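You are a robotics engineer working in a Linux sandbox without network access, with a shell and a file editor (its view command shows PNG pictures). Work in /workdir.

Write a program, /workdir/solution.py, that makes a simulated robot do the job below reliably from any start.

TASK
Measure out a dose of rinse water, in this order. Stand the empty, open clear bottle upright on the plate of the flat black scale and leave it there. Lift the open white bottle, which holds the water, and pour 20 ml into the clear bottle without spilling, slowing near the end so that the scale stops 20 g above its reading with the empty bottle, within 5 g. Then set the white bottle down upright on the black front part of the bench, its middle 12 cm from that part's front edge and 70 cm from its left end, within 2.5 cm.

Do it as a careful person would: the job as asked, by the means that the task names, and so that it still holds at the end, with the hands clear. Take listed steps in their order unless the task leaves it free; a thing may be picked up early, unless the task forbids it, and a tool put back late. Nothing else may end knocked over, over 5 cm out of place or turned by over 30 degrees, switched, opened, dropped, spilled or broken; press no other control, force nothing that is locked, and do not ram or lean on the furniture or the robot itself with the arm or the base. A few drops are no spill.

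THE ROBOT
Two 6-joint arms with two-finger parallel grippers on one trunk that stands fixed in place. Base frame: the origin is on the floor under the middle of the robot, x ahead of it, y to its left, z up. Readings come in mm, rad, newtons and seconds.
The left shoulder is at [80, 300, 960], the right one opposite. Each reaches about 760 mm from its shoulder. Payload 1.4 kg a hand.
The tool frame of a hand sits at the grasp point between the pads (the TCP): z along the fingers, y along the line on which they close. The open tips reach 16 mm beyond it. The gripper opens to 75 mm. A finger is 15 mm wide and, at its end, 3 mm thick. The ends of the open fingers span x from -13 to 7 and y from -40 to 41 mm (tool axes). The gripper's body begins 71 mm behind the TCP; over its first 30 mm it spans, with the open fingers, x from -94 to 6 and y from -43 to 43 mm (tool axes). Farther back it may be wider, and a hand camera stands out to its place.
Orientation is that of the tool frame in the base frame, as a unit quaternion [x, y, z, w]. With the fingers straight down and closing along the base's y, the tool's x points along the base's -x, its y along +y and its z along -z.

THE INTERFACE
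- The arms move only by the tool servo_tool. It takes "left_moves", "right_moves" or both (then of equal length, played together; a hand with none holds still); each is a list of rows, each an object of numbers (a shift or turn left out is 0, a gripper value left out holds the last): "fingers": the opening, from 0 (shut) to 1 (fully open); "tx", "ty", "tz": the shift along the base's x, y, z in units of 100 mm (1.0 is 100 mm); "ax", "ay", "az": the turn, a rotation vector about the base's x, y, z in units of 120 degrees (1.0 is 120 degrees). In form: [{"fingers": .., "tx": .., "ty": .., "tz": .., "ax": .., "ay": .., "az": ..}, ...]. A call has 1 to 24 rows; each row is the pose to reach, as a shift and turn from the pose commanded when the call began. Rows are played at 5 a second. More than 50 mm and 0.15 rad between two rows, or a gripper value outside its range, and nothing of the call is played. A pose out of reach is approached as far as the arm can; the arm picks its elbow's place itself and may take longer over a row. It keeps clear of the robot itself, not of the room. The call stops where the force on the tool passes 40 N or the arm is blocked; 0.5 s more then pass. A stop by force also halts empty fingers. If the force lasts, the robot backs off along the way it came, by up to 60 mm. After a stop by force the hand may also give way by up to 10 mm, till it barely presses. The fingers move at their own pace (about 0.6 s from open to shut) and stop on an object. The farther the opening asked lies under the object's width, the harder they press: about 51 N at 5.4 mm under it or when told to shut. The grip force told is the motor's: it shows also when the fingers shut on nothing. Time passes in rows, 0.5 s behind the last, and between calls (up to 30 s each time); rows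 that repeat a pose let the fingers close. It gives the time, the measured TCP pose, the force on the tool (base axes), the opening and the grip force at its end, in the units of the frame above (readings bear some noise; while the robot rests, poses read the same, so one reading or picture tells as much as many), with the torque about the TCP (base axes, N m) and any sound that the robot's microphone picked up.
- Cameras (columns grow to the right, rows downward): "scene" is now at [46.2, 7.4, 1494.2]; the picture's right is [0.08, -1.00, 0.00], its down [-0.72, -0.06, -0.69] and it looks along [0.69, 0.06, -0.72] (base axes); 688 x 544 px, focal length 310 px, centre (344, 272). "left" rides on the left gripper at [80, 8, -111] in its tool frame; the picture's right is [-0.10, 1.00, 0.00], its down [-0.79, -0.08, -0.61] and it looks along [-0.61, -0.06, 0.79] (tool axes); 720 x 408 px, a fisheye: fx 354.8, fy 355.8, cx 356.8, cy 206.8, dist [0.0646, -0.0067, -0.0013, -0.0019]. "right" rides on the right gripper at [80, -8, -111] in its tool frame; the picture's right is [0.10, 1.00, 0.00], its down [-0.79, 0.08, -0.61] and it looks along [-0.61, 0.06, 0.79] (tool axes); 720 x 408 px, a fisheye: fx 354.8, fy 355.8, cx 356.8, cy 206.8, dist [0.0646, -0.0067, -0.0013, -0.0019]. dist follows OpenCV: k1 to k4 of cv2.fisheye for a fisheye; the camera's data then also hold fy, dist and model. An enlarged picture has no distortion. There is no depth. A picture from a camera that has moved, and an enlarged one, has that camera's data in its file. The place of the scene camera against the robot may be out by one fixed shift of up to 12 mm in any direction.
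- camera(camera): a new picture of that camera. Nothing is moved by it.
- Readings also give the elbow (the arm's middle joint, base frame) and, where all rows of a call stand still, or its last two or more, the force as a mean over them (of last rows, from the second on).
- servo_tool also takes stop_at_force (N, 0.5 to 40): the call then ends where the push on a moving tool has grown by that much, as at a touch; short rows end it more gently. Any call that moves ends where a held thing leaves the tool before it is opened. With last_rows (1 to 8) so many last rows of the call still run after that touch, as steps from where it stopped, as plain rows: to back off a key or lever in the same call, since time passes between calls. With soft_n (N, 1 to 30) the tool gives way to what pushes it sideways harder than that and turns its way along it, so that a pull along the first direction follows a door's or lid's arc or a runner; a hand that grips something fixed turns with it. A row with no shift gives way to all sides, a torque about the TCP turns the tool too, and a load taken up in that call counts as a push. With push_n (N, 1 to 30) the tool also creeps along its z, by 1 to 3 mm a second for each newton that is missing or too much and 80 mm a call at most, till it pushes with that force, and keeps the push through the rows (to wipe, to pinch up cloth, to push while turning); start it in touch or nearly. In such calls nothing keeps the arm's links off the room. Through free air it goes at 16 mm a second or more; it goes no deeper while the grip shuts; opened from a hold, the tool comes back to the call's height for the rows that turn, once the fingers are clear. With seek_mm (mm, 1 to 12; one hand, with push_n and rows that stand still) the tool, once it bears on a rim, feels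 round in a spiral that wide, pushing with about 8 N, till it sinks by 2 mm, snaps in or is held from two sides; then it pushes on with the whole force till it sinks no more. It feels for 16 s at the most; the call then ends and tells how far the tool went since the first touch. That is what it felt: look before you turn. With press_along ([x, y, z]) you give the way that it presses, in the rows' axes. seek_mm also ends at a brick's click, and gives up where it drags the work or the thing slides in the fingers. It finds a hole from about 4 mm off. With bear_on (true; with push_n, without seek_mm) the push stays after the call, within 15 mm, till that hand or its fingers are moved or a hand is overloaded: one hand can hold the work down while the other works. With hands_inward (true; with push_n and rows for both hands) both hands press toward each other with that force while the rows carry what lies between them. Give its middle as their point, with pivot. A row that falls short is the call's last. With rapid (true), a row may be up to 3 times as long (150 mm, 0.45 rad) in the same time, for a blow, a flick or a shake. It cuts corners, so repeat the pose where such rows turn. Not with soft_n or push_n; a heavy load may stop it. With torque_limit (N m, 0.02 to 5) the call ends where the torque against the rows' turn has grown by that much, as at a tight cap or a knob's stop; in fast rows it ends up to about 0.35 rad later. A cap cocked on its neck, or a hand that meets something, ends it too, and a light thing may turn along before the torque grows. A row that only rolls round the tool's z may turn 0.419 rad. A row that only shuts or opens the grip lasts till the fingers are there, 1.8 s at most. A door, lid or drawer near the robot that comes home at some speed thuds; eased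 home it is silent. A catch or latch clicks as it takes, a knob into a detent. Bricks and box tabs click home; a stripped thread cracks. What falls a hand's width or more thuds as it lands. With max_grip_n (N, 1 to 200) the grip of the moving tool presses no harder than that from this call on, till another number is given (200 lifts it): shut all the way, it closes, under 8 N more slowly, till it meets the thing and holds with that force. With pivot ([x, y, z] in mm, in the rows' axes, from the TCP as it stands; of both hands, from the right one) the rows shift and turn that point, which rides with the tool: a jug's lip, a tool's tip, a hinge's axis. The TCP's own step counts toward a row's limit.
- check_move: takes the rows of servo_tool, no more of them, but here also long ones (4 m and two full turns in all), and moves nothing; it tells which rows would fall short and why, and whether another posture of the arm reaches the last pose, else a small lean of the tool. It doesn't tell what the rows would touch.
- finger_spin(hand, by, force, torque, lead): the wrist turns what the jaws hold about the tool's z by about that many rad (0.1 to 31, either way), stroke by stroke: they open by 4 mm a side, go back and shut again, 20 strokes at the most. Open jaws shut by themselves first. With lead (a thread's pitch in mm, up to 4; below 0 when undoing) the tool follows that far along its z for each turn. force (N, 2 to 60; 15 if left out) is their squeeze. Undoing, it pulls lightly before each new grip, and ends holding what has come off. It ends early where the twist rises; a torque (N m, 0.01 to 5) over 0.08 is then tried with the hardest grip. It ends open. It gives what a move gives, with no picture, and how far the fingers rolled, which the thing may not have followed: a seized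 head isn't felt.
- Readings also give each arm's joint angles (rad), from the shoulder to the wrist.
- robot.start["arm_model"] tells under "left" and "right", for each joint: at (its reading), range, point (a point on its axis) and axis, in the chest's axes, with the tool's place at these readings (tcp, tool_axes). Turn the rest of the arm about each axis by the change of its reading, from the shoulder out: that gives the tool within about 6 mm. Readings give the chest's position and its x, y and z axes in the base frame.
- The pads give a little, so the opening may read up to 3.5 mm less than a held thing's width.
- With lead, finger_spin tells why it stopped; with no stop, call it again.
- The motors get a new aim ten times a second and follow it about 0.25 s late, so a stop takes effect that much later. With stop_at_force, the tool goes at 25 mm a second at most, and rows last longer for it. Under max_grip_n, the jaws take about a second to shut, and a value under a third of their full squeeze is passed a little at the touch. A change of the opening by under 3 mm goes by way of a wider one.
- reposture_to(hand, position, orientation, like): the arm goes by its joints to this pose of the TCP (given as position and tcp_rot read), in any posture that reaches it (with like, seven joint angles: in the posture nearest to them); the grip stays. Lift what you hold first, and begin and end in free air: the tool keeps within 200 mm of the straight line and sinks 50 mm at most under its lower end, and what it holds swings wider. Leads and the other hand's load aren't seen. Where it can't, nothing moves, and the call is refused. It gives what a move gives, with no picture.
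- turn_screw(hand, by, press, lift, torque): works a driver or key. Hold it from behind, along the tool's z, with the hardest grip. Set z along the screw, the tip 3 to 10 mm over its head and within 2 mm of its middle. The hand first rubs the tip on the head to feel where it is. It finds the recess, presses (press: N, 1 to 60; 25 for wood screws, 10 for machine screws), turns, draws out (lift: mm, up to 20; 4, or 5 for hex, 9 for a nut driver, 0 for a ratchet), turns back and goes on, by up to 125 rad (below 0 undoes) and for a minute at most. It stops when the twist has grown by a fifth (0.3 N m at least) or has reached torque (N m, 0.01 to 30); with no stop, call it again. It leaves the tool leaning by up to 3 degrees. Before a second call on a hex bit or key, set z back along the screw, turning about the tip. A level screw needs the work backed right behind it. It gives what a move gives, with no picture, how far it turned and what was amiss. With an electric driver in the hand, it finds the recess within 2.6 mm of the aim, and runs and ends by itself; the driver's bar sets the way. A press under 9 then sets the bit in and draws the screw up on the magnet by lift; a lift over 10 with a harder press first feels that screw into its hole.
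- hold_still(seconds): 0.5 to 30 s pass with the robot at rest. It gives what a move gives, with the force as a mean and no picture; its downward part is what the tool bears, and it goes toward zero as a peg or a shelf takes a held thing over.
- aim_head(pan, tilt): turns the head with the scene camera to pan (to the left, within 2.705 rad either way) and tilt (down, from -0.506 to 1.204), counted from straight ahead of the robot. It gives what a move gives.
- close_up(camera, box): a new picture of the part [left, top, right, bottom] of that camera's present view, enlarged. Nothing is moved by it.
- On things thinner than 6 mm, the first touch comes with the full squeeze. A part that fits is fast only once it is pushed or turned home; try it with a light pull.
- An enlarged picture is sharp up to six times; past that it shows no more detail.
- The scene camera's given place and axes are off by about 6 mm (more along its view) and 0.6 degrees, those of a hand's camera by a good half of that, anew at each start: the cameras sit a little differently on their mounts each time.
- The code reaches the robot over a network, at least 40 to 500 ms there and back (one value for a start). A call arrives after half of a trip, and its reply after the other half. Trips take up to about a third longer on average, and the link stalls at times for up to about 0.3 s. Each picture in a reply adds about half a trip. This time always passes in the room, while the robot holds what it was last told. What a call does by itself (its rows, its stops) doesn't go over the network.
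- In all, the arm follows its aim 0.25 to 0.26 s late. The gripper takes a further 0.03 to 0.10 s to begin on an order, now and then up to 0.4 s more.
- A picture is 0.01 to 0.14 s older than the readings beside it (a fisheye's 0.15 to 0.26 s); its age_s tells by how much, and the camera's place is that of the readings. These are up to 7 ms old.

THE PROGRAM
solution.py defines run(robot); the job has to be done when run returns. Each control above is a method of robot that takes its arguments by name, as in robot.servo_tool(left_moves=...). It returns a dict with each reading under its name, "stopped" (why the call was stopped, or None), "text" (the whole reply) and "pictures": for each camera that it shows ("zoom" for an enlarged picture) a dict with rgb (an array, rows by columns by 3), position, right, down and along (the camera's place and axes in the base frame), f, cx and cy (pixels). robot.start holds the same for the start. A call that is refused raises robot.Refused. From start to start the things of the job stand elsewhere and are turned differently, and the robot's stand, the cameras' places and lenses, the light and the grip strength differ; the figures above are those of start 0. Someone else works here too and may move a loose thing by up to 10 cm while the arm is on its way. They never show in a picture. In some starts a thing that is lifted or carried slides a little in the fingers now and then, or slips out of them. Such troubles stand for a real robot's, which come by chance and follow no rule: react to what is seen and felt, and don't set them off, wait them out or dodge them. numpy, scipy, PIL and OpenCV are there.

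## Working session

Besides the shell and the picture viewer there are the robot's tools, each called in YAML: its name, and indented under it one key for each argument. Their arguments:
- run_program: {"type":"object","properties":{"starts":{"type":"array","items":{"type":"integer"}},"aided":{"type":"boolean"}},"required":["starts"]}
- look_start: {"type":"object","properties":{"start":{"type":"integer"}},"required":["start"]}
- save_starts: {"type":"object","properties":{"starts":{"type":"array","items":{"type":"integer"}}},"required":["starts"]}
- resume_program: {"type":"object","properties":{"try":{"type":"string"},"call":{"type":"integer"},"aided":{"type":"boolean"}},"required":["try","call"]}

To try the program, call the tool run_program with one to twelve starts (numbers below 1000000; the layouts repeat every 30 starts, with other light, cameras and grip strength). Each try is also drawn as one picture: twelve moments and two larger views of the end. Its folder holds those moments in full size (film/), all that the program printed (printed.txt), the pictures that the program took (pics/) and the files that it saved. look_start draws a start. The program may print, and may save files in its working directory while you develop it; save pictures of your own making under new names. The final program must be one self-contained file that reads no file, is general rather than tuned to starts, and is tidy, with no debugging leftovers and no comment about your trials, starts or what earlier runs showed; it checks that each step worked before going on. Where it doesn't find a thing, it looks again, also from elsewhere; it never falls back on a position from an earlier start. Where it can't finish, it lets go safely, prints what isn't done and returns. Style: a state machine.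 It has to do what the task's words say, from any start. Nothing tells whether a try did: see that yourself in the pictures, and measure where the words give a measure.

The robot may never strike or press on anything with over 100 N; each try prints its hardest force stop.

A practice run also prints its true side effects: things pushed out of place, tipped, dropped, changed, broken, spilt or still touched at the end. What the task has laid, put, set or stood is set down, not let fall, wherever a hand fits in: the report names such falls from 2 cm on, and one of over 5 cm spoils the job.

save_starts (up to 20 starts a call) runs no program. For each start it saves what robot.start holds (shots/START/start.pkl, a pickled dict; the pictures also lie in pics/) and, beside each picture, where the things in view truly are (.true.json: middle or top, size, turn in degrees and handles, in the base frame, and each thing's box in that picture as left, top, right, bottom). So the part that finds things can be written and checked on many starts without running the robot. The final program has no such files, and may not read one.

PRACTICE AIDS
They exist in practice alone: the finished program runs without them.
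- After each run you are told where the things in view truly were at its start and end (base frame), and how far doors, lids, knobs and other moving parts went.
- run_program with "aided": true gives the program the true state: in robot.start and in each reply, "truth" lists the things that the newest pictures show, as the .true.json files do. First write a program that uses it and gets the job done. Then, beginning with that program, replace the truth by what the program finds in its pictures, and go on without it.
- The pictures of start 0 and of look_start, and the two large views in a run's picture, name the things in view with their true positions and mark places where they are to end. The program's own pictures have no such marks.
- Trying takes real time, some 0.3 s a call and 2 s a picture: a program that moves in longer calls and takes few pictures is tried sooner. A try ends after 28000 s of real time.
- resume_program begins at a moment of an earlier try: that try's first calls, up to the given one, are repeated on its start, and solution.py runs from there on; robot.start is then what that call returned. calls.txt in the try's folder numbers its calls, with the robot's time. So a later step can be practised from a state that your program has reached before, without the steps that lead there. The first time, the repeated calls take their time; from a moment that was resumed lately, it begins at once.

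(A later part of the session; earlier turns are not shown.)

run_program:
  starts: [25,28,18,19]
  aided: true

```text
start 25: the program ran to its end; ended at 724 s after 477 calls; force stops 0; side effects: none; picture: runs/020_start25/film.png
truly, at the start (base frame, mm): clear spray bottle middle [643.0, 280.0, 850.0], turned -105.0 degrees; parcel scale pan top [669.0, 70.0, 778.0], turned -90.0 degrees; alcohol refill bottle middle [666.0, -103.0, 835.0], turned 45.0 degrees; repair bench top [890.0, -40.0, 760.0], turned -90.0 degrees; red refill cap middle [650.0, -250.0, 768.0], turned -90.0 degrees; parcel scale tare button middle [565.0, 15.0, 779.0], slid to -0.0 (shut 0.0, open 2.0); parcel scale middle [651.0, 70.0, 769.0], turned -90.0 degrees; red socket switch middle [800.0, 303.0, 798.0], turned to -12.0 degrees (shut -12.0, open 12.0); spray button middle [726.0, 528.0, 776.0], slid to -0.0 (shut 0.0, open 5.0); white spray head middle [827.0, 559.0, 776.0], turned -73.0 degrees
truly, at the end (base frame, mm): clear spray bottle middle [639.0, 68.0, 868.0], turned -136.0 degrees; parcel scale pan top [669.0, 70.0, 778.0], turned -90.0 degrees; alcohol refill bottle middle [716.0, -81.0, 835.0], turned 44.0 degrees; repair bench top [890.0, -40.0, 760.0], turned -90.0 degrees
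truly, parts that move: parcel scale tare button slides from 0 (shut) to 2 (open) mm: -0 at the start, -0 to -0 on the way, -0 at the end; red socket switch turns from -12 (shut) to 12 (open) degrees: -12 at the start, -12 to -12 on the way, -12 at the end; spray button slides from 0 (shut) to 5 (open) mm: -0 at the start, -0 to -0 on the way, -0 at the end
glance [0.56, 1.39] err [-0.7 -3.6  1. ] tilt 63.0 read 63.0 true 61 lip [-11.8   4.5  37.7]
 641.7 #430   sight clear bottle 14 [0.92] arm-true [-3.8  1.7 10.7] skew [ 1.6  3.5 -2.3] slip [-0.1 -3.  -0.5] tilt 0
 641.7 #431   glance [0.64, 1.41] err [ 0.3 -2.3  1. ] tilt 63.0 read 63.0 true 61 lip [-11.8   4.5  38.7]
 646.2 #433   glance [0.64, 1.32] err [0.2 0.1 1.6] tilt 68.0 read 67.7 true 65 lip [-8.2  8.3 29.7]
 650.1 #435   glance [0.66, 1.36] err [-0.1  0.2 -1.1] tilt 72.0 read 72.0 true 69 lip [-3.4  8.6  9.6]
 654.6 #437   sight clear bottle 14 [0.87] arm-true [-6.6 -4.8 14.8] skew [ 0.3  4.9 -0.6] slip [-0.1 -3.  -0.5] tilt 0
 654.6 #438   glance [0.55, 1.16] err [-0.3 -0.9 -0.6] tilt 72.0 read 72.0 true 69 lip [-3.4  8.5  9.6]
 660.5 #440   steady lip [-1.7  2.7 14.3]
 660.5 #440 POUR [2623 s]
 662.9 #441   creep 75.80 read 75.72 lip [ 0.8 -0.8 10.6] daim [  0   0   0  21 -15 -91] dq [  1  -8  13   8 -13 -89]
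 662.9 #442   grams 38 tilt 75.8 read 75.7 true 73 lip [ 1.9  5.4 13.4]
 664.7 #443   creep 76.15 read 75.96 lip [ 0.7 -1.5 12.2] daim [ 0  0  0  0  0 -9] dq [-1 -1 -7 11 -1 -7]
 664.7 #444   glance [0.61, 1.09] err [0.2 0.6 0.8] tilt 76.1 read 76.0 true 73 lip [ 1.9  5.1 15.4]
 664.7 #445   grams 38 tilt 76.1 read 76.0 true 73 lip [ 1.9  5.1 15.4]
 669.0 #446   creep 76.50 read 76.74 lip [ 0.8 -2.  11.9] daim [  0   0   1  22   0 -13] dq [  0  -1  -1   8   0 -18]
 669.0 #447   glance [0.6, 1.11] err [-0.  -0.1 -0. ] tilt 76.5 read 76.7 true 74 lip [ 2.6  3.8 13.1]
 669.0 #448   grams 38 tilt 76.5 read 76.7 true 74 lip [ 2.6  3.8 13.1]
 673.7 #449   creep 76.85 read 76.77 lip [ 1.5 -4.9  6.5] daim [ 0  0  0  9  0 -6] dq [ 0  1  2 21 -2 -7]
 673.7 #450   glance [0.57, 1.11] err [0.1 0.1 0.8] tilt 76.8 read 76.8 true 74 lip [3.7 0.8 9.1]
 677.3 #451   creep 71.85 read 72.14 lip [-3.2  0.3 13.5] daim [  0   0   0 -32  32 135] dq [ -1  -3  16 -43  28 123]
 677.3 #451 WEIGH [2720 s]
 678.6 #453   grams 38 tilt 71.8 read 72.1 true 68 lip [-1.9  6.9 16.9]
 680.4 #455   grams 38 tilt 71.8 read 72.1 true 68 lip [-1.9  6.9 17.9]
 682.2 #457   grams 38 tilt 71.8 read 72.1 true 68 lip [-1.9  6.9 17.9]
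the pour was cut short
WEIGH: the pour was cut short
 682.2 #457 RECOVER [2745 s]
 701.0 #468   lags [ 1.2 -1.7  0.6  3.2  2.6  1.3  4.8  8.7 -1.8] landed at 4.9
 701.0 #469   before opening [706. -85. 758.] 8
 706.0 #471   set white bottle offset [  3.3 -10.6   7.9]
Not done: pour the dose, set the white bottle down at its goal
 723.4 #477 END [2819 s]

start 28: the program ran to its end; ended at 262 s after 225 calls; force stops 0; side effects: none; picture: runs/020_start28/film.png
truly, at the start (base frame, mm): clear spray bottle middle [557.0, 248.0, 850.0], turned 79.0 degrees; parcel scale pan top [603.0, 20.0, 778.0], turned -90.0 degrees; alcohol refill bottle middle [609.0, -177.0, 835.0], turned -99.0 degrees; repair bench top [840.0, -90.0, 760.0], turned -90.0 degrees; red refill cap middle [600.0, -300.0, 768.0], turned -90.0 degrees; parcel scale tare button middle [499.0, -35.0, 779.0], slid to -0.0 (shut 0.0, open 2.0); spray button middle [676.0, 478.0, 776.0], slid to -0.0 (shut 0.0, open 5.0); parcel scale middle [585.0, 20.0, 769.0], turned -90.0 degrees; red socket switch middle [750.0, 253.0, 798.0], turned to -12.0 degrees (shut -12.0, open 12.0); white spray head middle [777.0, 509.0, 776.0], turned -73.0 degrees; white phone frame middle [777.0, -369.0, 764.0], turned -63.0 degrees; steel screw tray middle [760.0, 70.0, 766.0], turned -86.0 degrees
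truly, at the end (base frame, mm): clear spray bottle middle [579.0, -3.0, 868.0], turned 50.0 degrees; parcel scale pan top [603.0, 20.0, 778.0], turned -90.0 degrees; alcohol refill bottle middle [512.0, -183.0, 835.0], turned -100.0 degrees; repair bench top [840.0, -90.0, 760.0], turned -90.0 degrees
truly, parts that move: parcel scale tare button slides from 0 (shut) to 2 (open) mm: -0 at the start, -0 to -0 on the way, -0 at the end; spray button slides from 0 (shut) to 5 (open) mm: -0 at the start, -0 to -0 on the way, -0 at the end; red socket switch turns from -12 (shut) to 12 (open) degrees: -12 at the start, -12 to -12 on the way, -12 at the end
5 2.  8.8]
 194.0 #158   creep 82.05 read 81.97 lip [ 0.1 -0.3  7.7] daim [ 0  0  0  0  0 -9] dq [ 0  0  0  0  0 -7]
 194.0 #159   glance [0.62, 0.97] err [0.  0.1 0.1] tilt 82.0 read 82.0 true 78 lip [4.5 1.8 9.8]
 194.0 #160   grams 47 tilt 82.0 read 82.0 true 78 lip [4.5 1.8 9.8]
 197.6 #162   grams 47 tilt 82.0 read 82.0 true 78 lip [4.5 1.8 9.8]
 198.8 #163   creep 82.40 read 82.64 lip [ 0.4 -0.5  7.5] daim [ 0  0  0  0  0 -9] dq [  0   0   0   0   0 -14]
 198.8 #164   glance [0.62, 0.98] err [-0.  -0.  -0.1] tilt 82.4 read 82.6 true 79 lip [3.9 2.  8.5]
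 198.8 #165   grams 50 tilt 82.4 read 82.6 true 79 lip [3.9 2.  8.5]
 202.5 #167   grams 51 tilt 82.4 read 82.6 true 79 lip [3.9 2.  8.5]
 203.6 #168   creep 82.72 read 82.65 lip [ 0.2 -0.5  7.7] daim [ 0  0  0  0  0 -4] dq [0 0 0 0 0 0]
 203.6 #169   grams 52 tilt 82.7 read 82.6 true 79 lip [3.9 2.  8.5]
 204.9 #171   grams 52 tilt 82.7 read 82.6 true 79 lip [3.9 2.  8.5]
 206.2 #173   grams 53 tilt 82.7 read 82.6 true 79 lip [3.9 2.  9.5]
 207.3 #174   creep 82.93 read 82.99 lip [ 0.2 -0.5  7.6] daim [ 0  0  0  0  0 -6] dq [ 0  0  0  0  0 -7]
 207.3 #175   grams 54 tilt 82.9 read 83.0 true 79 lip [3.8 1.7 9.5]
 208.6 #177   grams 55 tilt 82.9 read 83.0 true 79 lip [3.8 1.8 9.5]
 209.8 #179   grams 56 tilt 82.9 read 83.0 true 79 lip [3.8 1.8 9.5]
 211.1 #181   grams 57 tilt 82.9 read 83.0 true 79 lip [3.8 1.8 9.5]
 212.3 #183   grams 57 tilt 82.9 read 83.0 true 79 lip [3.8 1.8 9.5]
 213.5 #185   grams 58 tilt 82.9 read 83.0 true 79 lip [3.8 1.8 9.5]
 214.7 #186   creep 77.93 read 78.24 lip [ 2.2 -0.4  7.8] daim [  0   0   0  25   0 110] dq [ 2  0  0 12  2 96]
 214.7 #186 WEIGH [1157 s]
 215.8 #188   grams 59 tilt 77.9 read 78.2 true 75 lip [4.7 1.1 8.8]
 217.2 #190   grams 59 tilt 77.9 read 78.2 true 75 lip [4.7 1.1 8.8]
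 218.4 #192   grams 59 tilt 77.9 read 78.2 true 75 lip [4.7 1.1 8.8]
 225.1 #194 PLACE_WHITE [1203 s]
 236.3 #204   lags [ 0.5 -2.3  1.2  0.6 -0.3  0.4  2.1  6.2 -0.6] landed at 3.6
 236.3 #205   before opening [ 512. -184.  760.] 1
 240.0 #207   set white bottle offset [ 6.8 13.1 13.3]
 240.0 #207 SURVEY [1237 s]
 256.1 #217   grams 58 
 256.1 #218   look_for clear bottle 35 [1.03] [-4.4 -1.5  0. ]
 256.1 #219   look_for white bottle 85 [1.13] [-7.3 -5.1  0. ]
 256.1 #219   goal err [-7.6 -0.8  0. ] display [492.2  19.5 778. ] 0.0
 259.7 #221   grams 58 
 260.9 #223   grams 58 
 262.2 #225   grams 58 
Poured 20 g; the white bottle stands 4 mm from its goal.
 262.2 #225 END [1284 s]

start 18: the program ran to its end; ended at 246 s after 211 calls; force stops 0; side effects: none; picture: runs/020_start18/film.png
truly, at the start (base frame, mm): clear spray bottle middle [589.0, 243.0, 850.0], turned 175.0 degrees; parcel scale pan top [620.0, 70.0, 778.0], turned -90.0 degrees; alcohol refill bottle middle [647.0, -147.0, 835.0], turned 38.0 degrees; repair bench top [840.0, -40.0, 760.0], turned -90.0 degrees; red refill cap middle [600.0, -250.0, 768.0], turned -90.0 degrees; parcel scale tare button middle [516.0, 15.0, 779.0], slid to -0.0 (shut 0.0, open 2.0); parcel scale middle [602.0, 70.0, 769.0], turned -90.0 degrees; red socket switch middle [750.0, 303.0, 798.0], turned to -12.0 degrees (shut -12.0, open 12.0); spray button middle [676.0, 528.0, 776.0], slid to -0.0 (shut 0.0, open 5.0); white phone frame middle [777.0, -319.0, 764.0], turned -63.0 degrees; white spray head middle [777.0, 559.0, 776.0], turned -73.0 degrees; steel screw tray middle [777.0, 120.0, 766.0], turned -86.0 degrees; main circuit board middle [791.0, -468.0, 761.0], turned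 -91.0 degrees
truly, at the end (base frame, mm): clear spray bottle middle [598.0, 56.0, 868.0], turned 147.0 degrees; parcel scale pan top [620.0, 70.0, 778.0], turned -90.0 degrees; alcohol refill bottle middle [511.0, -144.0, 835.0], turned 43.0 degrees; repair bench top [840.0, -40.0, 760.0], turned -90.0 degrees
truly, parts that move: parcel scale tare button slides from 0 (shut) to 2 (open) mm: -0 at the start, -0 to -0 on the way, -0 at the end; red socket switch turns from -12 (shut) to 12 (open) degrees: -12 at the start, -12 to -12 on the way, -12 at the end; spray button slides from 0 (shut) to 5 (open) mm: -0 at the start, -0 to -0 on the way, -0 at the end
 tilt 80.3 read 80.2 true 79 lip [2.5 2.6 7.5]
 176.2 #143   grams 46 tilt 80.3 read 80.2 true 79 lip [2.5 2.6 7.5]
 179.0 #145   grams 46 tilt 80.3 read 80.2 true 79 lip [2.5 2.6 7.5]
 180.1 #146   creep 80.65 read 80.69 lip [0.3 0.6 6.8] daim [ 0  0  0  0  0 -9] dq [ -1  -1   1   1   0 -10]
 180.1 #147   glance [0.68, 0.93] err [ 0.1  0.4 -0. ] tilt 80.6 read 80.7 true 79 lip [2.4 2.4 8.5]
 180.1 #148   grams 49 tilt 80.6 read 80.7 true 79 lip [2.4 2.4 8.5]
 183.6 #150   grams 50 tilt 80.6 read 80.6 true 79 lip [2.4 2.3 8.5]
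 184.7 #151   creep 81.00 read 81.01 lip [1.8 1.2 6.9] daim [ 0  0  0  0  0 -7] dq [ 3  0  0  0  4 -5]
 184.7 #152   grams 50 tilt 81.0 read 81.0 true 79 lip [1.8 2.9 8.5]
 186.0 #154   grams 51 tilt 81.0 read 81.0 true 79 lip [1.8 3.  8.5]
 187.2 #156   grams 52 tilt 81.0 read 81.0 true 79 lip [1.8 3.  8.5]
 188.4 #157   creep 81.17 read 81.35 lip [1.5 1.1 6.7] daim [ 0  0  0  0  0 -3] dq [ 0  0  0  0  0 -7]
 188.4 #158   grams 53 tilt 81.2 read 81.4 true 80 lip [1.8 2.7 7.2]
 189.7 #160   grams 54 tilt 81.2 read 81.4 true 80 lip [1.8 2.7 7.2]
 190.9 #162   grams 55 tilt 81.2 read 81.4 true 80 lip [1.8 2.7 7.2]
 192.1 #163   creep 81.32 read 81.35 lip [1.6 1.1 6.7] daim [0 0 0 0 0 4] dq [0 0 0 0 0 0]
 192.1 #164   grams 56 tilt 81.3 read 81.4 true 80 lip [1.8 2.7 7.2]
 193.3 #166   grams 56 tilt 81.3 read 81.4 true 80 lip [1.8 2.7 7.2]
 194.6 #168   grams 57 tilt 81.3 read 81.4 true 80 lip [1.8 2.7 7.2]
 195.8 #170   grams 58 tilt 81.3 read 81.4 true 80 lip [1.8 2.7 7.2]
 196.9 #171   creep 76.32 read 76.49 lip [-0.4  2.8  9.1] daim [  0   0   0   1  20 111] dq [ -1   1  -1   0  11 106]
 196.9 #171 WEIGH [1040 s]
 198.0 #173   grams 57 tilt 76.3 read 76.6 true 75 lip [ 0.5  3.6 10.8]
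 199.3 #175   grams 57 tilt 76.3 read 76.6 true 75 lip [ 0.5  3.6 10.8]
 200.5 #177   grams 57 tilt 76.3 read 76.5 true 75 lip [ 0.5  3.7 10.8]
 207.1 #179 PLACE_WHITE [1107 s]
 219.7 #190   lags [-0.5 -1.8 -1.2  0.6  2.  -1.4 -0.7  2.9  7.  -0.7] landed at 0.3
 219.7 #191   before opening [ 511. -144.  760.] 0
 223.4 #193   set white bottle offset [-2.4 -3.   8.9]
 223.4 #193 SURVEY [1146 s]
 239.7 #203   grams 57 
 239.7 #204   look_for clear bottle 35 [1.07] [1.  3.7 0. ]
 239.7 #205   look_for white bottle 85 [1.06] [1.7 3.7 0. ]
 239.7 #205   goal err [2.3 4.  0. ] display [516.5  73.5 778. ] 0.0
 243.5 #207   grams 57 
 244.8 #209   grams 57 
 246.0 #211   grams 57 
Poured 19 g; the white bottle stands 4 mm from its goal.
 246.0 #211 END [1191 s]

start 19: the program ran to its end; ended at 391 s after 263 calls; force stops 0; side effects: none; picture: runs/020_start19/film.png
truly, at the start (base frame, mm): clear spray bottle middle [585.0, 202.0, 850.0], turned -121.0 degrees; parcel scale pan top [618.0, 54.0, 778.0], turned -90.0 degrees; alcohol refill bottle middle [624.0, -107.0, 835.0], turned -53.0 degrees; repair bench top [890.0, -90.0, 760.0], turned -90.0 degrees; red refill cap middle [650.0, -300.0, 768.0], turned -90.0 degrees; parcel scale tare button middle [514.0, -1.0, 779.0], slid to -0.0 (shut 0.0, open 2.0); parcel scale middle [600.0, 54.0, 769.0], turned -90.0 degrees; spray button middle [726.0, 478.0, 776.0], slid to -0.0 (shut 0.0, open 5.0); red socket switch middle [800.0, 253.0, 798.0], turned to -12.0 degrees (shut -12.0, open 12.0); white spray head middle [827.0, 509.0, 776.0], turned -73.0 degrees; steel screw tray middle [775.0, 104.0, 766.0], turned -86.0 degrees
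truly, at the end (base frame, mm): clear spray bottle middle [597.0, 37.0, 868.0], turned -145.0 degrees; parcel scale pan top [618.0, 54.0, 778.0], turned -90.0 degrees; alcohol refill bottle middle [562.0, -185.0, 835.0], turned -65.0 degrees; repair bench top [890.0, -90.0, 760.0], turned -90.0 degrees
truly, parts that move: parcel scale tare button slides from 0 (shut) to 2 (open) mm: -0 at the start, -0 to -0 on the way, -0 at the end; spray button slides from 0 (shut) to 5 (open) mm: -0 at the start, -0 to -0 on the way, -0 at the end; red socket switch turns from -12 (shut) to 12 (open) degrees: -12 at the start, -12 to -12 on the way, -12 at the end
79.8 read 79.7 true 78 lip [2.4 2.9 7.8]
 302.5 #197   creep 80.20 read 80.48 lip [0.2 1.5 8.9] daim [  0   0   0 -18   0  -9] dq [  0  -1  -1 -10   2 -12]
 302.5 #198   glance [0.61, 0.94] err [ 0.   0.2 -0.5] tilt 80.2 read 80.5 true 78 lip [ 1.9  4.6 10.8]
 302.5 #199   grams 43 tilt 80.2 read 80.5 true 78 lip [ 1.9  4.6 10.8]
 306.6 #201   grams 45 tilt 80.2 read 80.5 true 78 lip [ 1.9  4.6 10.8]
 308.5 #202   creep 80.55 read 80.49 lip [0.2 1.7 8.2] daim [ 0  0  0  0  0 -2] dq [ 0  0  1 -1  0  0]
 308.5 #203   glance [0.6, 0.94] err [0. 0. 0.] tilt 80.5 read 80.5 true 78 lip [ 1.9  4.6 10.8]
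 308.5 #204   grams 48 tilt 80.5 read 80.5 true 78 lip [ 1.9  4.6 10.8]
 312.9 #206   grams 49 tilt 80.5 read 80.5 true 78 lip [ 1.9  4.6 10.8]
 314.7 #207   creep 80.90 read 80.80 lip [0.2 1.5 7.8] daim [ 0  0  0  0  0 -8] dq [ 0  0 -1  2  0 -7]
 314.7 #208   grams 50 tilt 80.9 read 80.8 true 79 lip [2.  4.4 9.5]
 316.6 #210   grams 51 tilt 80.9 read 80.8 true 79 lip [2.  4.4 9.5]
 318.6 #212   grams 52 tilt 80.9 read 80.8 true 79 lip [2.  4.4 9.5]
 320.4 #213   creep 81.13 read 81.06 lip [0.2 1.6 8.1] daim [ 0  0  0  0  0 -6] dq [ 0  0  0  0  0 -5]
 320.4 #214   grams 53 tilt 81.1 read 81.1 true 79 lip [2.  4.2 9.5]
 322.3 #216   grams 54 tilt 81.1 read 81.2 true 79 lip [2.  4.2 9.5]
 324.2 #218   grams 56 tilt 81.1 read 81.4 true 79 lip [ 1.3  4.8 10.5]
 326.1 #220   grams 57 tilt 81.1 read 81.4 true 79 lip [ 1.3  4.8 10.5]
 328.0 #222   grams 59 tilt 81.1 read 81.4 true 79 lip [ 1.3  4.8 10.5]
 329.9 #223   creep 76.13 read 76.61 lip [ 0.6  2.7 10. ] daim [  0   0   0  26   0 109] dq [ 1  0  0  6  3 99]
 329.9 #223 WEIGH [1566 s]
 331.3 #225   grams 59 tilt 76.1 read 76.6 true 75 lip [ 2.2  5.4 10.8]
 333.1 #227   grams 59 tilt 76.1 read 76.6 true 75 lip [ 2.2  5.4 10.8]
 335.0 #229   grams 59 tilt 76.1 read 76.6 true 75 lip [ 2.2  5.4 10.8]
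 342.5 #231 PLACE_WHITE [1608 s]
 357.7 #242   lags [ 1.8  0.2 -1.5 -1.7 -0.5 -1.8 -0.8  2.6  9.1  0.9] landed at 4.0
 357.7 #243   before opening [ 565. -184.  760.] 2
 362.2 #245   set white bottle offset [-11.    3.9  13. ]
 362.2 #245 SURVEY [1639 s]
 380.5 #255   grams 59 
 380.5 #256   look_for clear bottle 35 [1.02] [15.3  2.3  0. ]
 380.5 #257   look_for white bottle 85 [1.0] [15.3 -1.7  0. ]
 380.5 #257   goal err [15.2  1.3  0. ] display [527.   56.2 778. ] 0.0
 386.5 #259   grams 59 
 388.4 #261   grams 59 
 390.2 #263   grams 59 
Poured 21 g; the white bottle stands 3 mm from its goal.
 390.2 #263 END [1682 s]
```

```bash
cd /workdir && ls && wc -l src/* && cat src/d_things.py
```

```text
build.sh
dev
pics
runs
shots
solution.py
src
start0
tbl.py
v
  122 src/a_base.py
   80 src/b1_scale.py
  142 src/b2_fit.py
   58 src/b3_see.py
  252 src/c_robot.py
  359 src/d_things.py
  234 src/e_job.py
 1247 total


# ---------------------------------------------------------------- the things of the job

class Scale:
    """The scale, known by its display."""

    def __init__(self, link):
        self.link = link
        self.centre, self.yaw = None, 0.0

    def find(self, picture):
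        if all(self.read_near(centre) is None for centre, _ in find_displays(picture, (550, 0), (280, 420), 1.0)):
            raise Setback("the scale is not to be seen")

    def spot(self):
        """The place on the plate for the clear bottle."""
        return self.centre + 80 * heading(self.yaw) - 15 * heading(self.yaw + 90)

    def read_near(self, place):
        """The grams on a display near a place, which is then taken for the scale's, or None."""
        picture = self.link.close_up("scene", place, 70)
        for centre, yaw in find_displays(picture, place, (55, 70), 0.5):
            grams = read_display(picture, centre, yaw)
            if grams is not None:
                self.centre, self.yaw = centre, yaw
                return grams
        return None

    def read(self):
        for _ in range(3):
            grams = self.read_near(self.centre)
            if grams is not None:
                return grams
        raise Setback("the scale's display cannot be read")

    def read_at_rest(self):
        """The mean of three readings in a row that agree."""
        readings = []
        for _ in range(10):
            self.link.wait(0.5)
            readings = [*readings[-2:], self.read()]
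            if len(readings) == 3 and np.ptp(readings) <= 2:
                return float(np.mean(readings))
        raise Setback("the scale does not come to rest")


class Bottle:
    """A bottle together with the arm that handles it."""

    LOOKS = ((160, 55, 10), (110, 25, 5), (62, 0, 0))  # mm short of the grip, mm higher, degrees steeper

    def __init__(self, link, name, shape, side, grip_height, pitch, short, squeeze, weight):
        self.link, self.name, self.shape, self.arm = link, name, shape, link.arms[side]
        self.grip_height, self.pitch, self.short = grip_height, pitch, short
        self.squeeze, self.weight = squeeze, weight
        self.foot = None  # where it stands, or stood last, by the head's camera
        self.offset = np.zeros(3)  # from there to where it stands by its arm's readings
        self.held = False
        self.foot_in_hand = self.axes_at_grip = None

    def look_for(self, middle, spread, other=None):
        """Its foot as the head's camera sees it, up to about twice the spread from a place, or None."""
        box = np.array([(x, y, z) for x in (-2, 2) for y in (-2, 2) for z in (0, 1)])
        picture = self.link.close_up("scene", middle + box * (spread, spread, self.shape.height), 45)
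        if other is not None:
            other.hide_in(picture, 4)
        freedoms = [*across_floor(picture, middle, spread, 1.2 * spread), slide(15 * unit(middle - picture.origin))]
        foot, _, quality = self.shape.fit(picture, middle, UP, freedoms, 4, 1)
        needed = self.shape.sure * np.interp(spread, (25, 85), (0.8, 1))  # a narrow search meets fewer chance matches
        return picture.on_level(picture.project(foot), middle[2]) if quality > needed else None

    def scout(self, middle, spread, other=None):
        """Search with the hand's camera from above, and let the head's look closely where that has found it."""
        azimuth = bearing(middle - self.arm.base)
        reach = max(np.linalg.norm((middle - self.arm.base)[:2]) - 220, 270)
        self.arm.travel((self.arm.base + reach * heading(azimuth)) * [1, 1, 0] + 1020 * UP, hand_axes(azimuth, 72))
        picture = self.link.look(self.arm.side)
        hide_gripper(picture, *self.arm.pose())
        if other is not None:
            other.hide_in(picture, 25)
        freedoms = [*across_floor(picture, middle, spread, spread), slide(8 * UP), *leaning(picture, 2, picture.origin)]
        foot, _, quality = self.shape.fit(picture, middle, UP, freedoms, 5, 1.5)
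        self.arm.park()
        if quality < self.shape.sure:
            return None
        return self.look_for(picture.on_level(picture.project(foot), middle[2]), 25, other)

    def hide_in(self, picture, margin):
        picture.hide(self.foot + np.outer((10, self.shape.height - 30), UP), self.shape.radius + margin)

    def confirm(self):
        """Check with the head's camera that it still stands where it stood."""
        foot = self.look_for(self.foot, 12)
        if foot is None:
            raise Setback(f"the {self.name} is no longer where it was")
        self.foot = foot

    def sight(self, spread):
        """Find it with the hand's camera. As it stands upright, it also tells how the hand truly leans."""
        picture = self.link.look(self.arm.side)
        place, axes = self.arm.pose()
        hide_gripper(picture, place, axes)
        expected = self.foot + self.offset
        freedoms = [*across_floor(picture, expected, spread, spread), slide(min(spread / 2, 8) * UP),
                    *leaning(picture, min(spread / 5, 4), place - 80 * axes[:, 2])]
        foot, up, quality = self.shape.fit(picture, expected, UP, freedoms, 3, 0.5, self.shape.reversed_worth)
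        if quality < 0.6:
            raise Setback(f"the {self.arm.side} hand does not see the {self.name} where it should be")
        upright = turn(np.cross(up, UP))
        self.arm.correct(upright)
        self.offset = place + upright @ (foot - place) - self.foot

    def grip_pose(self, short, higher=0, steeper=0):
        """A pose on the way to the grip, pitched more where the wrist cannot bend far enough."""
        foot = self.foot + self.offset
        azimuth = bearing(foot - self.arm.base)
        place = foot + (self.grip_height + higher) * UP - short * heading(azimuth)
        for more in range(0, 22, 2):
            axes = hand_axes(azimuth, self.pitch + steeper + more)
            if self.arm.reaches(place, axes):
                return place, axes
        raise Setback(f"the {self.name} is out of reach")

    def advance(self, short):
        """Go on toward the grip without working the wrist, whose play would throw the fingers sideways."""
        place, axes = self.arm.pose()
        foot = self.foot + self.offset
        azimuth = bearing(foot - self.arm.base)
        axes = turn(UP * np.radians(azimuth - bearing(place - self.arm.base))) @ axes
        self.arm.move(foot + self.grip_height * UP - short * heading(azimuth), axes, speed=50)

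    def off_centre(self):
        """Look again, and tell how far it stands aside of the fingers' way."""
        before = self.offset
        self.sight(8)
        if np.linalg.norm(self.offset - before) > 15:
            raise Setback(f"the {self.name} has moved")
        place = self.arm.pose()[0]
        return abs((self.foot + self.offset - place) @ heading(bearing(place - self.arm.base) + 90))

    def approach(self):
        """Bring the open fingers round it, looking again and again on the way."""
        arm = self.arm
        arm.travel(*self.grip_pose(*self.LOOKS[0]))
        place, axes = arm.pose()
        arm.slip -= axes.T @ find_fingers(self.link.look(arm.side), place, axes)
        self.confirm()
        self.sight(20)
        for look in self.LOOKS[1:]:
            arm.move(*self.grip_pose(*look), speed=80)
            self.off_centre()
        for _ in range(4):
            self.advance(28)
            if self.off_centre() < 2:
                break
        self.advance(self.short)

    def pick_up(self):
        self.approach()
        self.held = True
        self.arm.grip(0.0, max_grip_n=self.squeeze)
        place, axes = self.arm.pose()
        foot = self.foot + self.offset
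        foot -= axes[:, 1] * (axes[:, 1] @ (foot + self.grip_height * UP - place))
        self.foot_in_hand, self.axes_at_grip = axes.T @ (foot - place), axes
        self.arm.weight_at = self.in_hand(60)
        self.check_hold()
        self.arm.follow([(place + height * UP, axes) for height in range(4)], weight=self.weight)
        self.arm.move(place + 50 * UP, axes, speed=60)
        self.check_hold()

    def in_hand(self, height):
        """A point on its axis, in tool axes."""
        return self.foot_in_hand + height * self.axes_at_grip.T @ UP

    def in_fingers(self):
        return -7 < self.arm.reading("gripper_width") - 2 * self.shape.radius < 2

    def check_hold(self):
        if not self.in_fingers():
            raise Setback(f"the {self.name} is not in the fingers")

    def upright(self, azimuth):
        """The tool axes that hold it upright with the fingers pointing along an azimuth."""
        return turn(UP * np.radians(azimuth - bearing(self.axes_at_grip[:, 2]))) @ self.axes_at_grip

    def landing_pose(self, spot, azimuth):
        axes = self.upright(azimuth)
        return spot + self.offset - axes @ self.foot_in_hand, axes

    def carry_over(self, spot, azimuth):
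        """Carry it over a spot, high enough to clear it even after sliding in the fingers."""
        place, axes = self.landing_pose(spot, azimuth)
        self.arm.settle(place + 36 * UP, axes, within=4, speed=100)
        self.check_hold()

    def set_down(self, spot, azimuth):
        """Set it down from over a spot, let go and draw the fingers back."""
        self.arm.touch_down(*self.landing_pose(spot, azimuth))
        place, axes = self.arm.pose()
        self.foot, self.offset = spot, place + axes @ self.foot_in_hand - spot
        self.let_go()
        self.arm.move(place - 50 * heading(azimuth) + 25 * UP, turn(0.1 * heading(azimuth + 90)) @ axes, speed=50)

    def let_go(self):
        self.arm.grip(1.0)
        self.held, self.arm.weight = False, 0.0

    def put_back(self):
        """Stand it where it was picked up, or just open the fingers if it is no longer in them."""
        if self.in_fingers():
            azimuth = bearing(self.axes_at_grip[:, 2])
            self.carry_over(self.foot, azimuth)
            self.set_down(self.foot, azimuth)
        else:
            self.let_go()


class Spout:
    """The white bottle's lip, led over the clear bottle's mouth while the left hand's camera watches both."""

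    AXIS = 38  # the azimuth that the bottle is tilted about
    TOWARD, ASIDE = heading(AXIS + 90), heading(AXIS)
    LIP_RADIUS = 11.0
    VIEWS = (-35, -57)  # the azimuths that the left hand looks along
    # The lip's way: for each tilt, how many mm it is past the mouth's middle, aside of it and over it.
    # A trickle clings to the neck and falls behind the lip while a stream shoots ahead, so the way ends low.
    WAY = np.array([(0, -120, 0, 30), (30, -70, 0, 35), (55, -32, 0, 20), (62, -9, 0, 24), (68, -5, 2, 17),
                    (72, -2, 3, 13), (74, 0.5, 1.5, 10), (78, 0.5, 0, 7.5)])

    def __init__(self, link, clear, white):
        self.link, self.clear, self.white = link, clear, white
        self.view = self.VIEWS[0]
        self.target = None  # the clear bottle's mouth by the right arm's readings
        self.tilt, self.raised = 0.0, 0.0

    def watch(self, view):
        """Bring the left hand's camera level with the clear bottle's mouth and find the bottle from there."""
        clear, self.view = self.clear, view
        mouth = clear.foot + clear.offset + clear.shape.height * UP
        pose = mouth - 145 * heading(view) - 15 * UP, hand_axes(view, 41)
        if np.linalg.norm(clear.arm.pose()[0] - pose[0]) > 200:
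            clear.arm.travel(*pose)
        else:
            clear.arm.move(*pose)
        clear.sight(14)

    def lip_goal(self, tilt):
        past, aside, over = (np.interp(tilt, self.WAY[:, 0], column) for column in self.WAY.T[1:])
        return self.target + past * self.TOWARD + aside * self.ASIDE + (over + self.raised) * UP

    def pose(self, tilt):
        """The right hand's pose for a tilt. The hand also goes round the bottle, to stay within its reach."""
        white, lean = self.white, turn(-np.radians(tilt) * self.ASIDE)
        first = bearing(self.target - white.arm.base) - 6
        axes = lean @ white.upright(np.interp(tilt, (0, 30, 55, 67), (first, self.AXIS + 3, self.AXIS + 19, self.AXIS + 27)))
        mouth = self.lip_goal(tilt) - self.LIP_RADIUS * lean @ self.TOWARD
        return mouth - axes @ white.in_hand(white.shape.height), axes

    def mouth(self):
        """The white mouth's middle and axis, by the readings."""
        place, axes = self.white.arm.pose()
        return place + axes @ self.white.in_hand(self.white.shape.height), axes @ self.white.axes_at_grip.T @ UP

    def lip(self):
        """The white mouth's lowest point, by the readings."""
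        middle, up = self.mouth()
        return middle + self.LIP_RADIUS * unit(up[2] * up - UP)

    def read_tilt(self):
        return float(np.degrees(np.arccos(np.clip(self.mouth()[1][2], -1, 1))))

    def bring(self):
        """Carry the white bottle, upright, to the side of the clear one."""
        self.target = self.clear.foot + self.white.offset + self.clear.shape.height * UP
        self.white.arm.move(*self.pose(0), speed=100)
        self.white.check_hold()

    def tilt_to(self, tilt, degrees_a_row=3.0):
        """Lead the lip along its way with the whole arm."""
        rows = max(2, int(abs(tilt - self.tilt) / degrees_a_row) + 1)
        tilts, self.tilt = np.linspace(self.tilt, tilt, rows + 1)[1:], tilt
        try:
            self.white.arm.follow([self.pose(t) for t in tilts])
        except Setback:
            self.tilt = self.read_tilt()
            raise
        self.white.check_hold()

    def steady(self):
        """Correct with the whole arm until the readings have the lip where it should be."""
        for _ in range(4):
            if np.linalg.norm((self.lip_goal(self.tilt) - self.lip()) * [1, 1, 0.4]) < 1.3:
                break
            self.tilt_to(self.tilt)

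    def creep_to(self, tilt, degrees_a_row=0.5):
        """Tilt with the wrist alone, as the large joints move only in jerks.

        Its roll sets the tilt. Its pitch and its yaw are worked only when the lip strays in height or lengthwise."""
        arm, lip = self.white.arm, self.lip()
        q = arm.joints()
        place, _, jacobian = arm.forward(q)
        shifts = jacobian[:3] + np.cross(jacobian[3:].T, lip - place).T
        effects = np.array([UP @ shifts, self.TOWARD @ shifts, -np.degrees(self.ASIDE @ jacobian[3:])])[:, 3:]
        miss = self.lip_goal(tilt) - lip
        wanted = np.array([UP @ miss, self.TOWARD @ miss, tilt - self.read_tilt()])
        left_by_roll = wanted - effects[:, 2] * wanted[2] / effects[2, 2]
        worked = np.append(np.abs(left_by_roll[:2]) > 1.3, True)
        turns = np.zeros(6)
        turns[3:][worked] = np.linalg.solve(effects[np.ix_(worked, worked)], wanted[worked])
        rows, self.tilt = max(2, int(abs(wanted[2]) / degrees_a_row) + 1), tilt
        arm.follow([arm.forward(q + turns * (row + 1) / rows)[:2] for row in range(rows)])
        self.white.check_hold()

    def cut(self):
        """Stop the flow, with the lip still over the mouth for the last drops."""
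        self.creep_to(self.tilt - 5, 5)

    def draw_back(self, tilt):
        """Tilt back with the whole arm. The joints' play lets the lip slip forward then, so it is also drawn away."""
        self.target = self.target - 5 * self.TOWARD + 3 * UP
        self.tilt_to(tilt)

    def glance(self, spread):
        """What one picture tells of the white mouth's true place: the directions it can judge, and the error in them."""
        clear = self.clear
        foot = clear.foot + clear.offset
        mouth = foot + clear.shape.height * UP
        middle, up = self.mouth()
        expected = mouth + middle - self.target
        picture = self.link.close_up("left", [mouth - 20 * UP, expected], 22 + 1.5 * spread)
        ray = unit(expected - picture.origin)
        side = unit(np.cross(UP, ray))
        found, _, quality = clear.shape.fit(picture, foot, UP, [slide(1.5 * side), slide(1.5 * UP)], 1.0, 0.3)
        if quality < 0.25:
            raise Setback("the clear bottle's mouth is not where it was")
        freedoms = [*(slide(spread * a) for a in np.eye(3)), *(swing(picture, a, 3, expected) for a in (side, unit(np.cross(side, up))))]
        ring, _, quality = WHITE_MOUTH.fit(picture, expected, up, freedoms, 1.5, 0.3)
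        if quality < WHITE_MOUTH.sure:
            raise Setback("the white bottle's mouth is not to be seen")
        judged = np.eye(3) - np.outer(ray, ray)
        return judged, judged @ (ring - expected - (found - foot))

    def measure(self, spread):
        """Find the white mouth's true place from both views, and aim anew."""
        first = self.glance(spread)
        self.watch(sum(self.VIEWS) - self.view)
        second = self.glance(spread)
        self.target = self.target - np.linalg.solve(first[0] + second[0] + 0.002 * np.eye(3), first[1] + second[1])

    def track(self):
        """Follow a slow drift of the lip from one view. False where it has jumped or strayed aside."""
        error = self.glance(5)[1]
        if np.linalg.norm(error) > 3.0:
            return False
        self.target = self.target - error
        return abs((self.lip_goal(self.tilt) - self.lip()) @ self.ASIDE) < 3.0
```

```bash
cd /workdir && cat src/e_job.py
```

```text
# ---------------------------------------------------------------- the job

class State(Enum):
    SURVEY = auto()
    FETCH_CLEAR = auto()
    PLACE_CLEAR = auto()
    TARE = auto()
    FETCH_WHITE = auto()
    BRING = auto()
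    AIM = auto()
    POUR = auto()
    WEIGH = auto()
    PLACE_WHITE = auto()
    RECOVER = auto()
    DONE = auto()


class Job:
    """The state machine: each state is the method of its name, and returns the next state."""

    MAX_SETBACKS = 10
    HEAD_POSES = ((0.0, 0.9), (0.2, 0.75), (-0.2, 0.75), (0.0, 1.05))
    LOADED = 15  # grams from which something stands on the plate
    SAFE_TILT, LAST_TILT = 72.0, 92.0  # degrees at which no water runs yet, and beyond which none is tried for
    GRAMS_A_DEGREE = 12.0
    FLOW_SECONDS = 5.0  # at a fixed tilt the flow dies down within about this time

    def __init__(self, robot):
        self.link = Link(robot)
        self.scale = Scale(self.link)
        self.clear = Bottle(self.link, "clear bottle", CLEAR_BOTTLE, "left", grip_height=110, pitch=35, short=0, squeeze=20, weight=0.37)
        self.white = Bottle(self.link, "white bottle", WHITE_BOTTLE, "right", grip_height=76, pitch=18, short=4, squeeze=35, weight=2.85)
        self.spout = Spout(self.link, self.clear, self.white)
        self.goal = self.empty = None
        self.poured, self.dosed = 0.0, False
        self.first_tilt = self.SAFE_TILT + 2
        self.setbacks = 0

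    def run(self):
        state = State.SURVEY
        while state is not State.DONE:
            try:
                state = getattr(self, state.name.lower())()
            except (Setback, Failure) as problem:
                print(f"{state.name}: {problem}")
                self.setbacks += 1
                if isinstance(problem, Failure) or self.setbacks > self.MAX_SETBACKS:
                    return self.give_up()
                state = State.RECOVER
        print(f"Poured {self.poured:.0f} g; the white bottle stands {self.off_goal():.0f} mm from its goal.")
        if abs(self.poured - DOSE) > DOSE_TOLERANCE:
            print("Not done: the dose is not within its tolerance.")

    def off_goal(self):
        return np.linalg.norm(self.white.foot - self.goal)

    def survey(self):
        """Look at everything with the hands out of the way, and decide what is left to do."""
        for arm in self.link.arms.values():
            arm.park()
        for turns_left, (pan, tilt) in zip(range(len(self.HEAD_POSES))[::-1], self.HEAD_POSES):
            self.link.call("aim_head", pan=pan, tilt=tilt)
            try:
                loaded = self.find_things()
                break
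            except Setback:
                if not turns_left:
                    raise
        if not loaded or np.linalg.norm(self.clear.foot - self.scale.spot()) > 45:
            return State.FETCH_CLEAR
        if not self.dosed:
            return State.TARE
        self.poured = self.scale.read_at_rest() - self.empty
        if self.off_goal() > 12:
            self.check_progress("the white bottle stands off its goal")
            return State.FETCH_WHITE
        return State.DONE

    def check_progress(self, problem):
        print(problem)
        self.setbacks += 1
        if self.setbacks > self.MAX_SETBACKS:
            raise Failure(problem)

    def find_things(self):
        """Find the goal, the scale and both bottles; tell whether the clear one is on the plate."""
        picture = self.link.look("scene")
        self.goal = find_goal(picture)
        if self.goal is None:
            raise Setback("the bench's edges are not to be seen")
        self.scale.find(picture)
        loaded = self.scale.read() >= self.LOADED
        beside = self.scale.spot() * [1, 1, 0] + BENCH_Z * UP
        right, left = [beside + (0, y, 0) for y in (-180, -330)], [beside + (0, y, 0) for y in (210, 360)]
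        # The two outlines are much alike, so the bottle that is found first is hidden from the other's search.
        if loaded:
            self.search(self.clear, [self.scale.spot()], 35)
            self.search(self.white, right, 85, self.clear)
        else:
            self.search(self.white, right, 85)
            self.search(self.clear, left, 85, self.white)
        return loaded

    def search(self, bottle, middles, spread, other=None):
        for look in (bottle.look_for, bottle.scout):
            for middle in middles:
                foot = look(middle, spread, other)
                if foot is not None:
                    bottle.foot = foot
                    return
        raise Setback(f"the {bottle.name} is not to be seen")

    def fetch_clear(self):
        self.clear.pick_up()
        return State.PLACE_CLEAR

    def place_clear(self):
        for _ in range(3):
            self.scale.read()
            spot = self.scale.spot()
            self.clear.carry_over(spot, Spout.VIEWS[0])
            self.scale.read()
            if np.linalg.norm(self.scale.spot() - spot) < 10:
                self.clear.set_down(spot, Spout.VIEWS[0])
                return State.TARE
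        raise Setback("the scale does not stay in its place")

    def tare(self):
        """Check that the clear bottle stands on the plate, and note the reading with it empty."""
        self.spout.watch(Spout.VIEWS[0])
        grams = self.scale.read_at_rest()
        if grams < self.LOADED:
            raise Setback("the clear bottle does not weigh on the scale")
        if self.empty is None:
            self.empty = grams
        return State.FETCH_WHITE

    def fetch_white(self):
        self.white.pick_up()
        return State.PLACE_WHITE if self.dosed else State.BRING

    def bring(self):
        """Bring the white bottle's mouth, half tilted, into the left camera's view, well clear of the other bottle."""
        self.clear.confirm()
        self.spout.watch(self.spout.view)
        self.spout.bring()
        self.spout.tilt_to(55)
        self.spout.measure(10)
        return State.AIM

    def aim(self):
        """Tilt it as far as no water runs, with its lip over the clear bottle's mouth."""
        for tilt in (63, 68, self.SAFE_TILT):
            self.spout.tilt_to(tilt, 2.0)
            if tilt == self.SAFE_TILT or not self.spout.track():
                self.spout.measure(6)
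        self.spout.steady()
        return State.POUR

    def pour(self):
        self.spout.creep_to(self.first_tilt)
        try:
            self.dose()
        finally:
            self.first_tilt = max(self.first_tilt, self.spout.tilt - 1.5)
            self.spout.cut()
        return State.WEIGH

    def dose(self):
        """Tilt on in small steps, smaller near the end, each only when the flow would die down short of the dose."""
        spout, history = self.spout, []
        stepped = self.link.readings["clock"]
        while True:
            self.poured = self.scale.read() - self.empty
            now = self.link.readings["clock"]
            history = [*(h for h in history[:-1] if h[0] > now - 3.5), *history[-1:], (now, self.poured)]
            rate = max(0.0, np.polyfit(*np.transpose(history), 1)[0]) if len(history) > 1 else 0.0
            if self.poured + 0.8 * rate >= DOSE:
                return
            missing = DOSE + 2 - self.poured - rate * self.FLOW_SECONDS
            if missing < 1 or (self.poured > 2 and now - stepped < 2.5):
                self.link.wait(0.5)
                continue
            if spout.tilt >= self.LAST_TILT:
                raise Failure("the scale shows too little water, however far the bottle is tilted")
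            spout.creep_to(spout.tilt + np.clip(missing / 2 / self.GRAMS_A_DEGREE, 0.15, 0.35))
            stepped = self.link.readings["clock"]
            if self.poured < DOSE / 2 and rate < 0.7 and not spout.track():
                return

    def weigh(self):
        """Let the scale come to rest, and either pour on or right the bottle."""
        at_cut, self.poured = self.poured, self.scale.read_at_rest() - self.empty
        if self.poured < DOSE - 2.5:
            self.check_progress("the pour was cut short")
            if at_cut > self.poured + 5:  # the bottles have touched
                self.spout.raised += 2
            self.spout.draw_back(63)
            return State.AIM
        self.dosed = True
        self.spout.draw_back(0)
        return State.PLACE_WHITE

    def place_white(self):
        azimuth = bearing(self.goal - self.white.arm.base)
        self.white.carry_over(self.goal, azimuth)
        self.white.set_down(self.goal, azimuth)
        return State.SURVEY

    def recover(self):
        """Right the white bottle and empty both hands."""
        if self.spout.tilt > 0 and self.white.in_fingers():
            self.spout.draw_back(0)
        self.spout.tilt = 0.0
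        for bottle in (self.white, self.clear):
            if bottle.held:
                bottle.put_back()
        return State.SURVEY

    def give_up(self):
        try:
            self.recover()
            for arm in self.link.arms.values():
                arm.park()
        except Setback as problem:
            print(f"The hands could not be cleared: {problem}")
        steps = ["stand the clear bottle on the scale"] * (self.empty is None) + ["pour the dose"] * (not self.dosed)
        print("Not done:", ", ".join([*steps, "set the white bottle down at its goal"]))


def run(robot):
    Job(robot).run()
```

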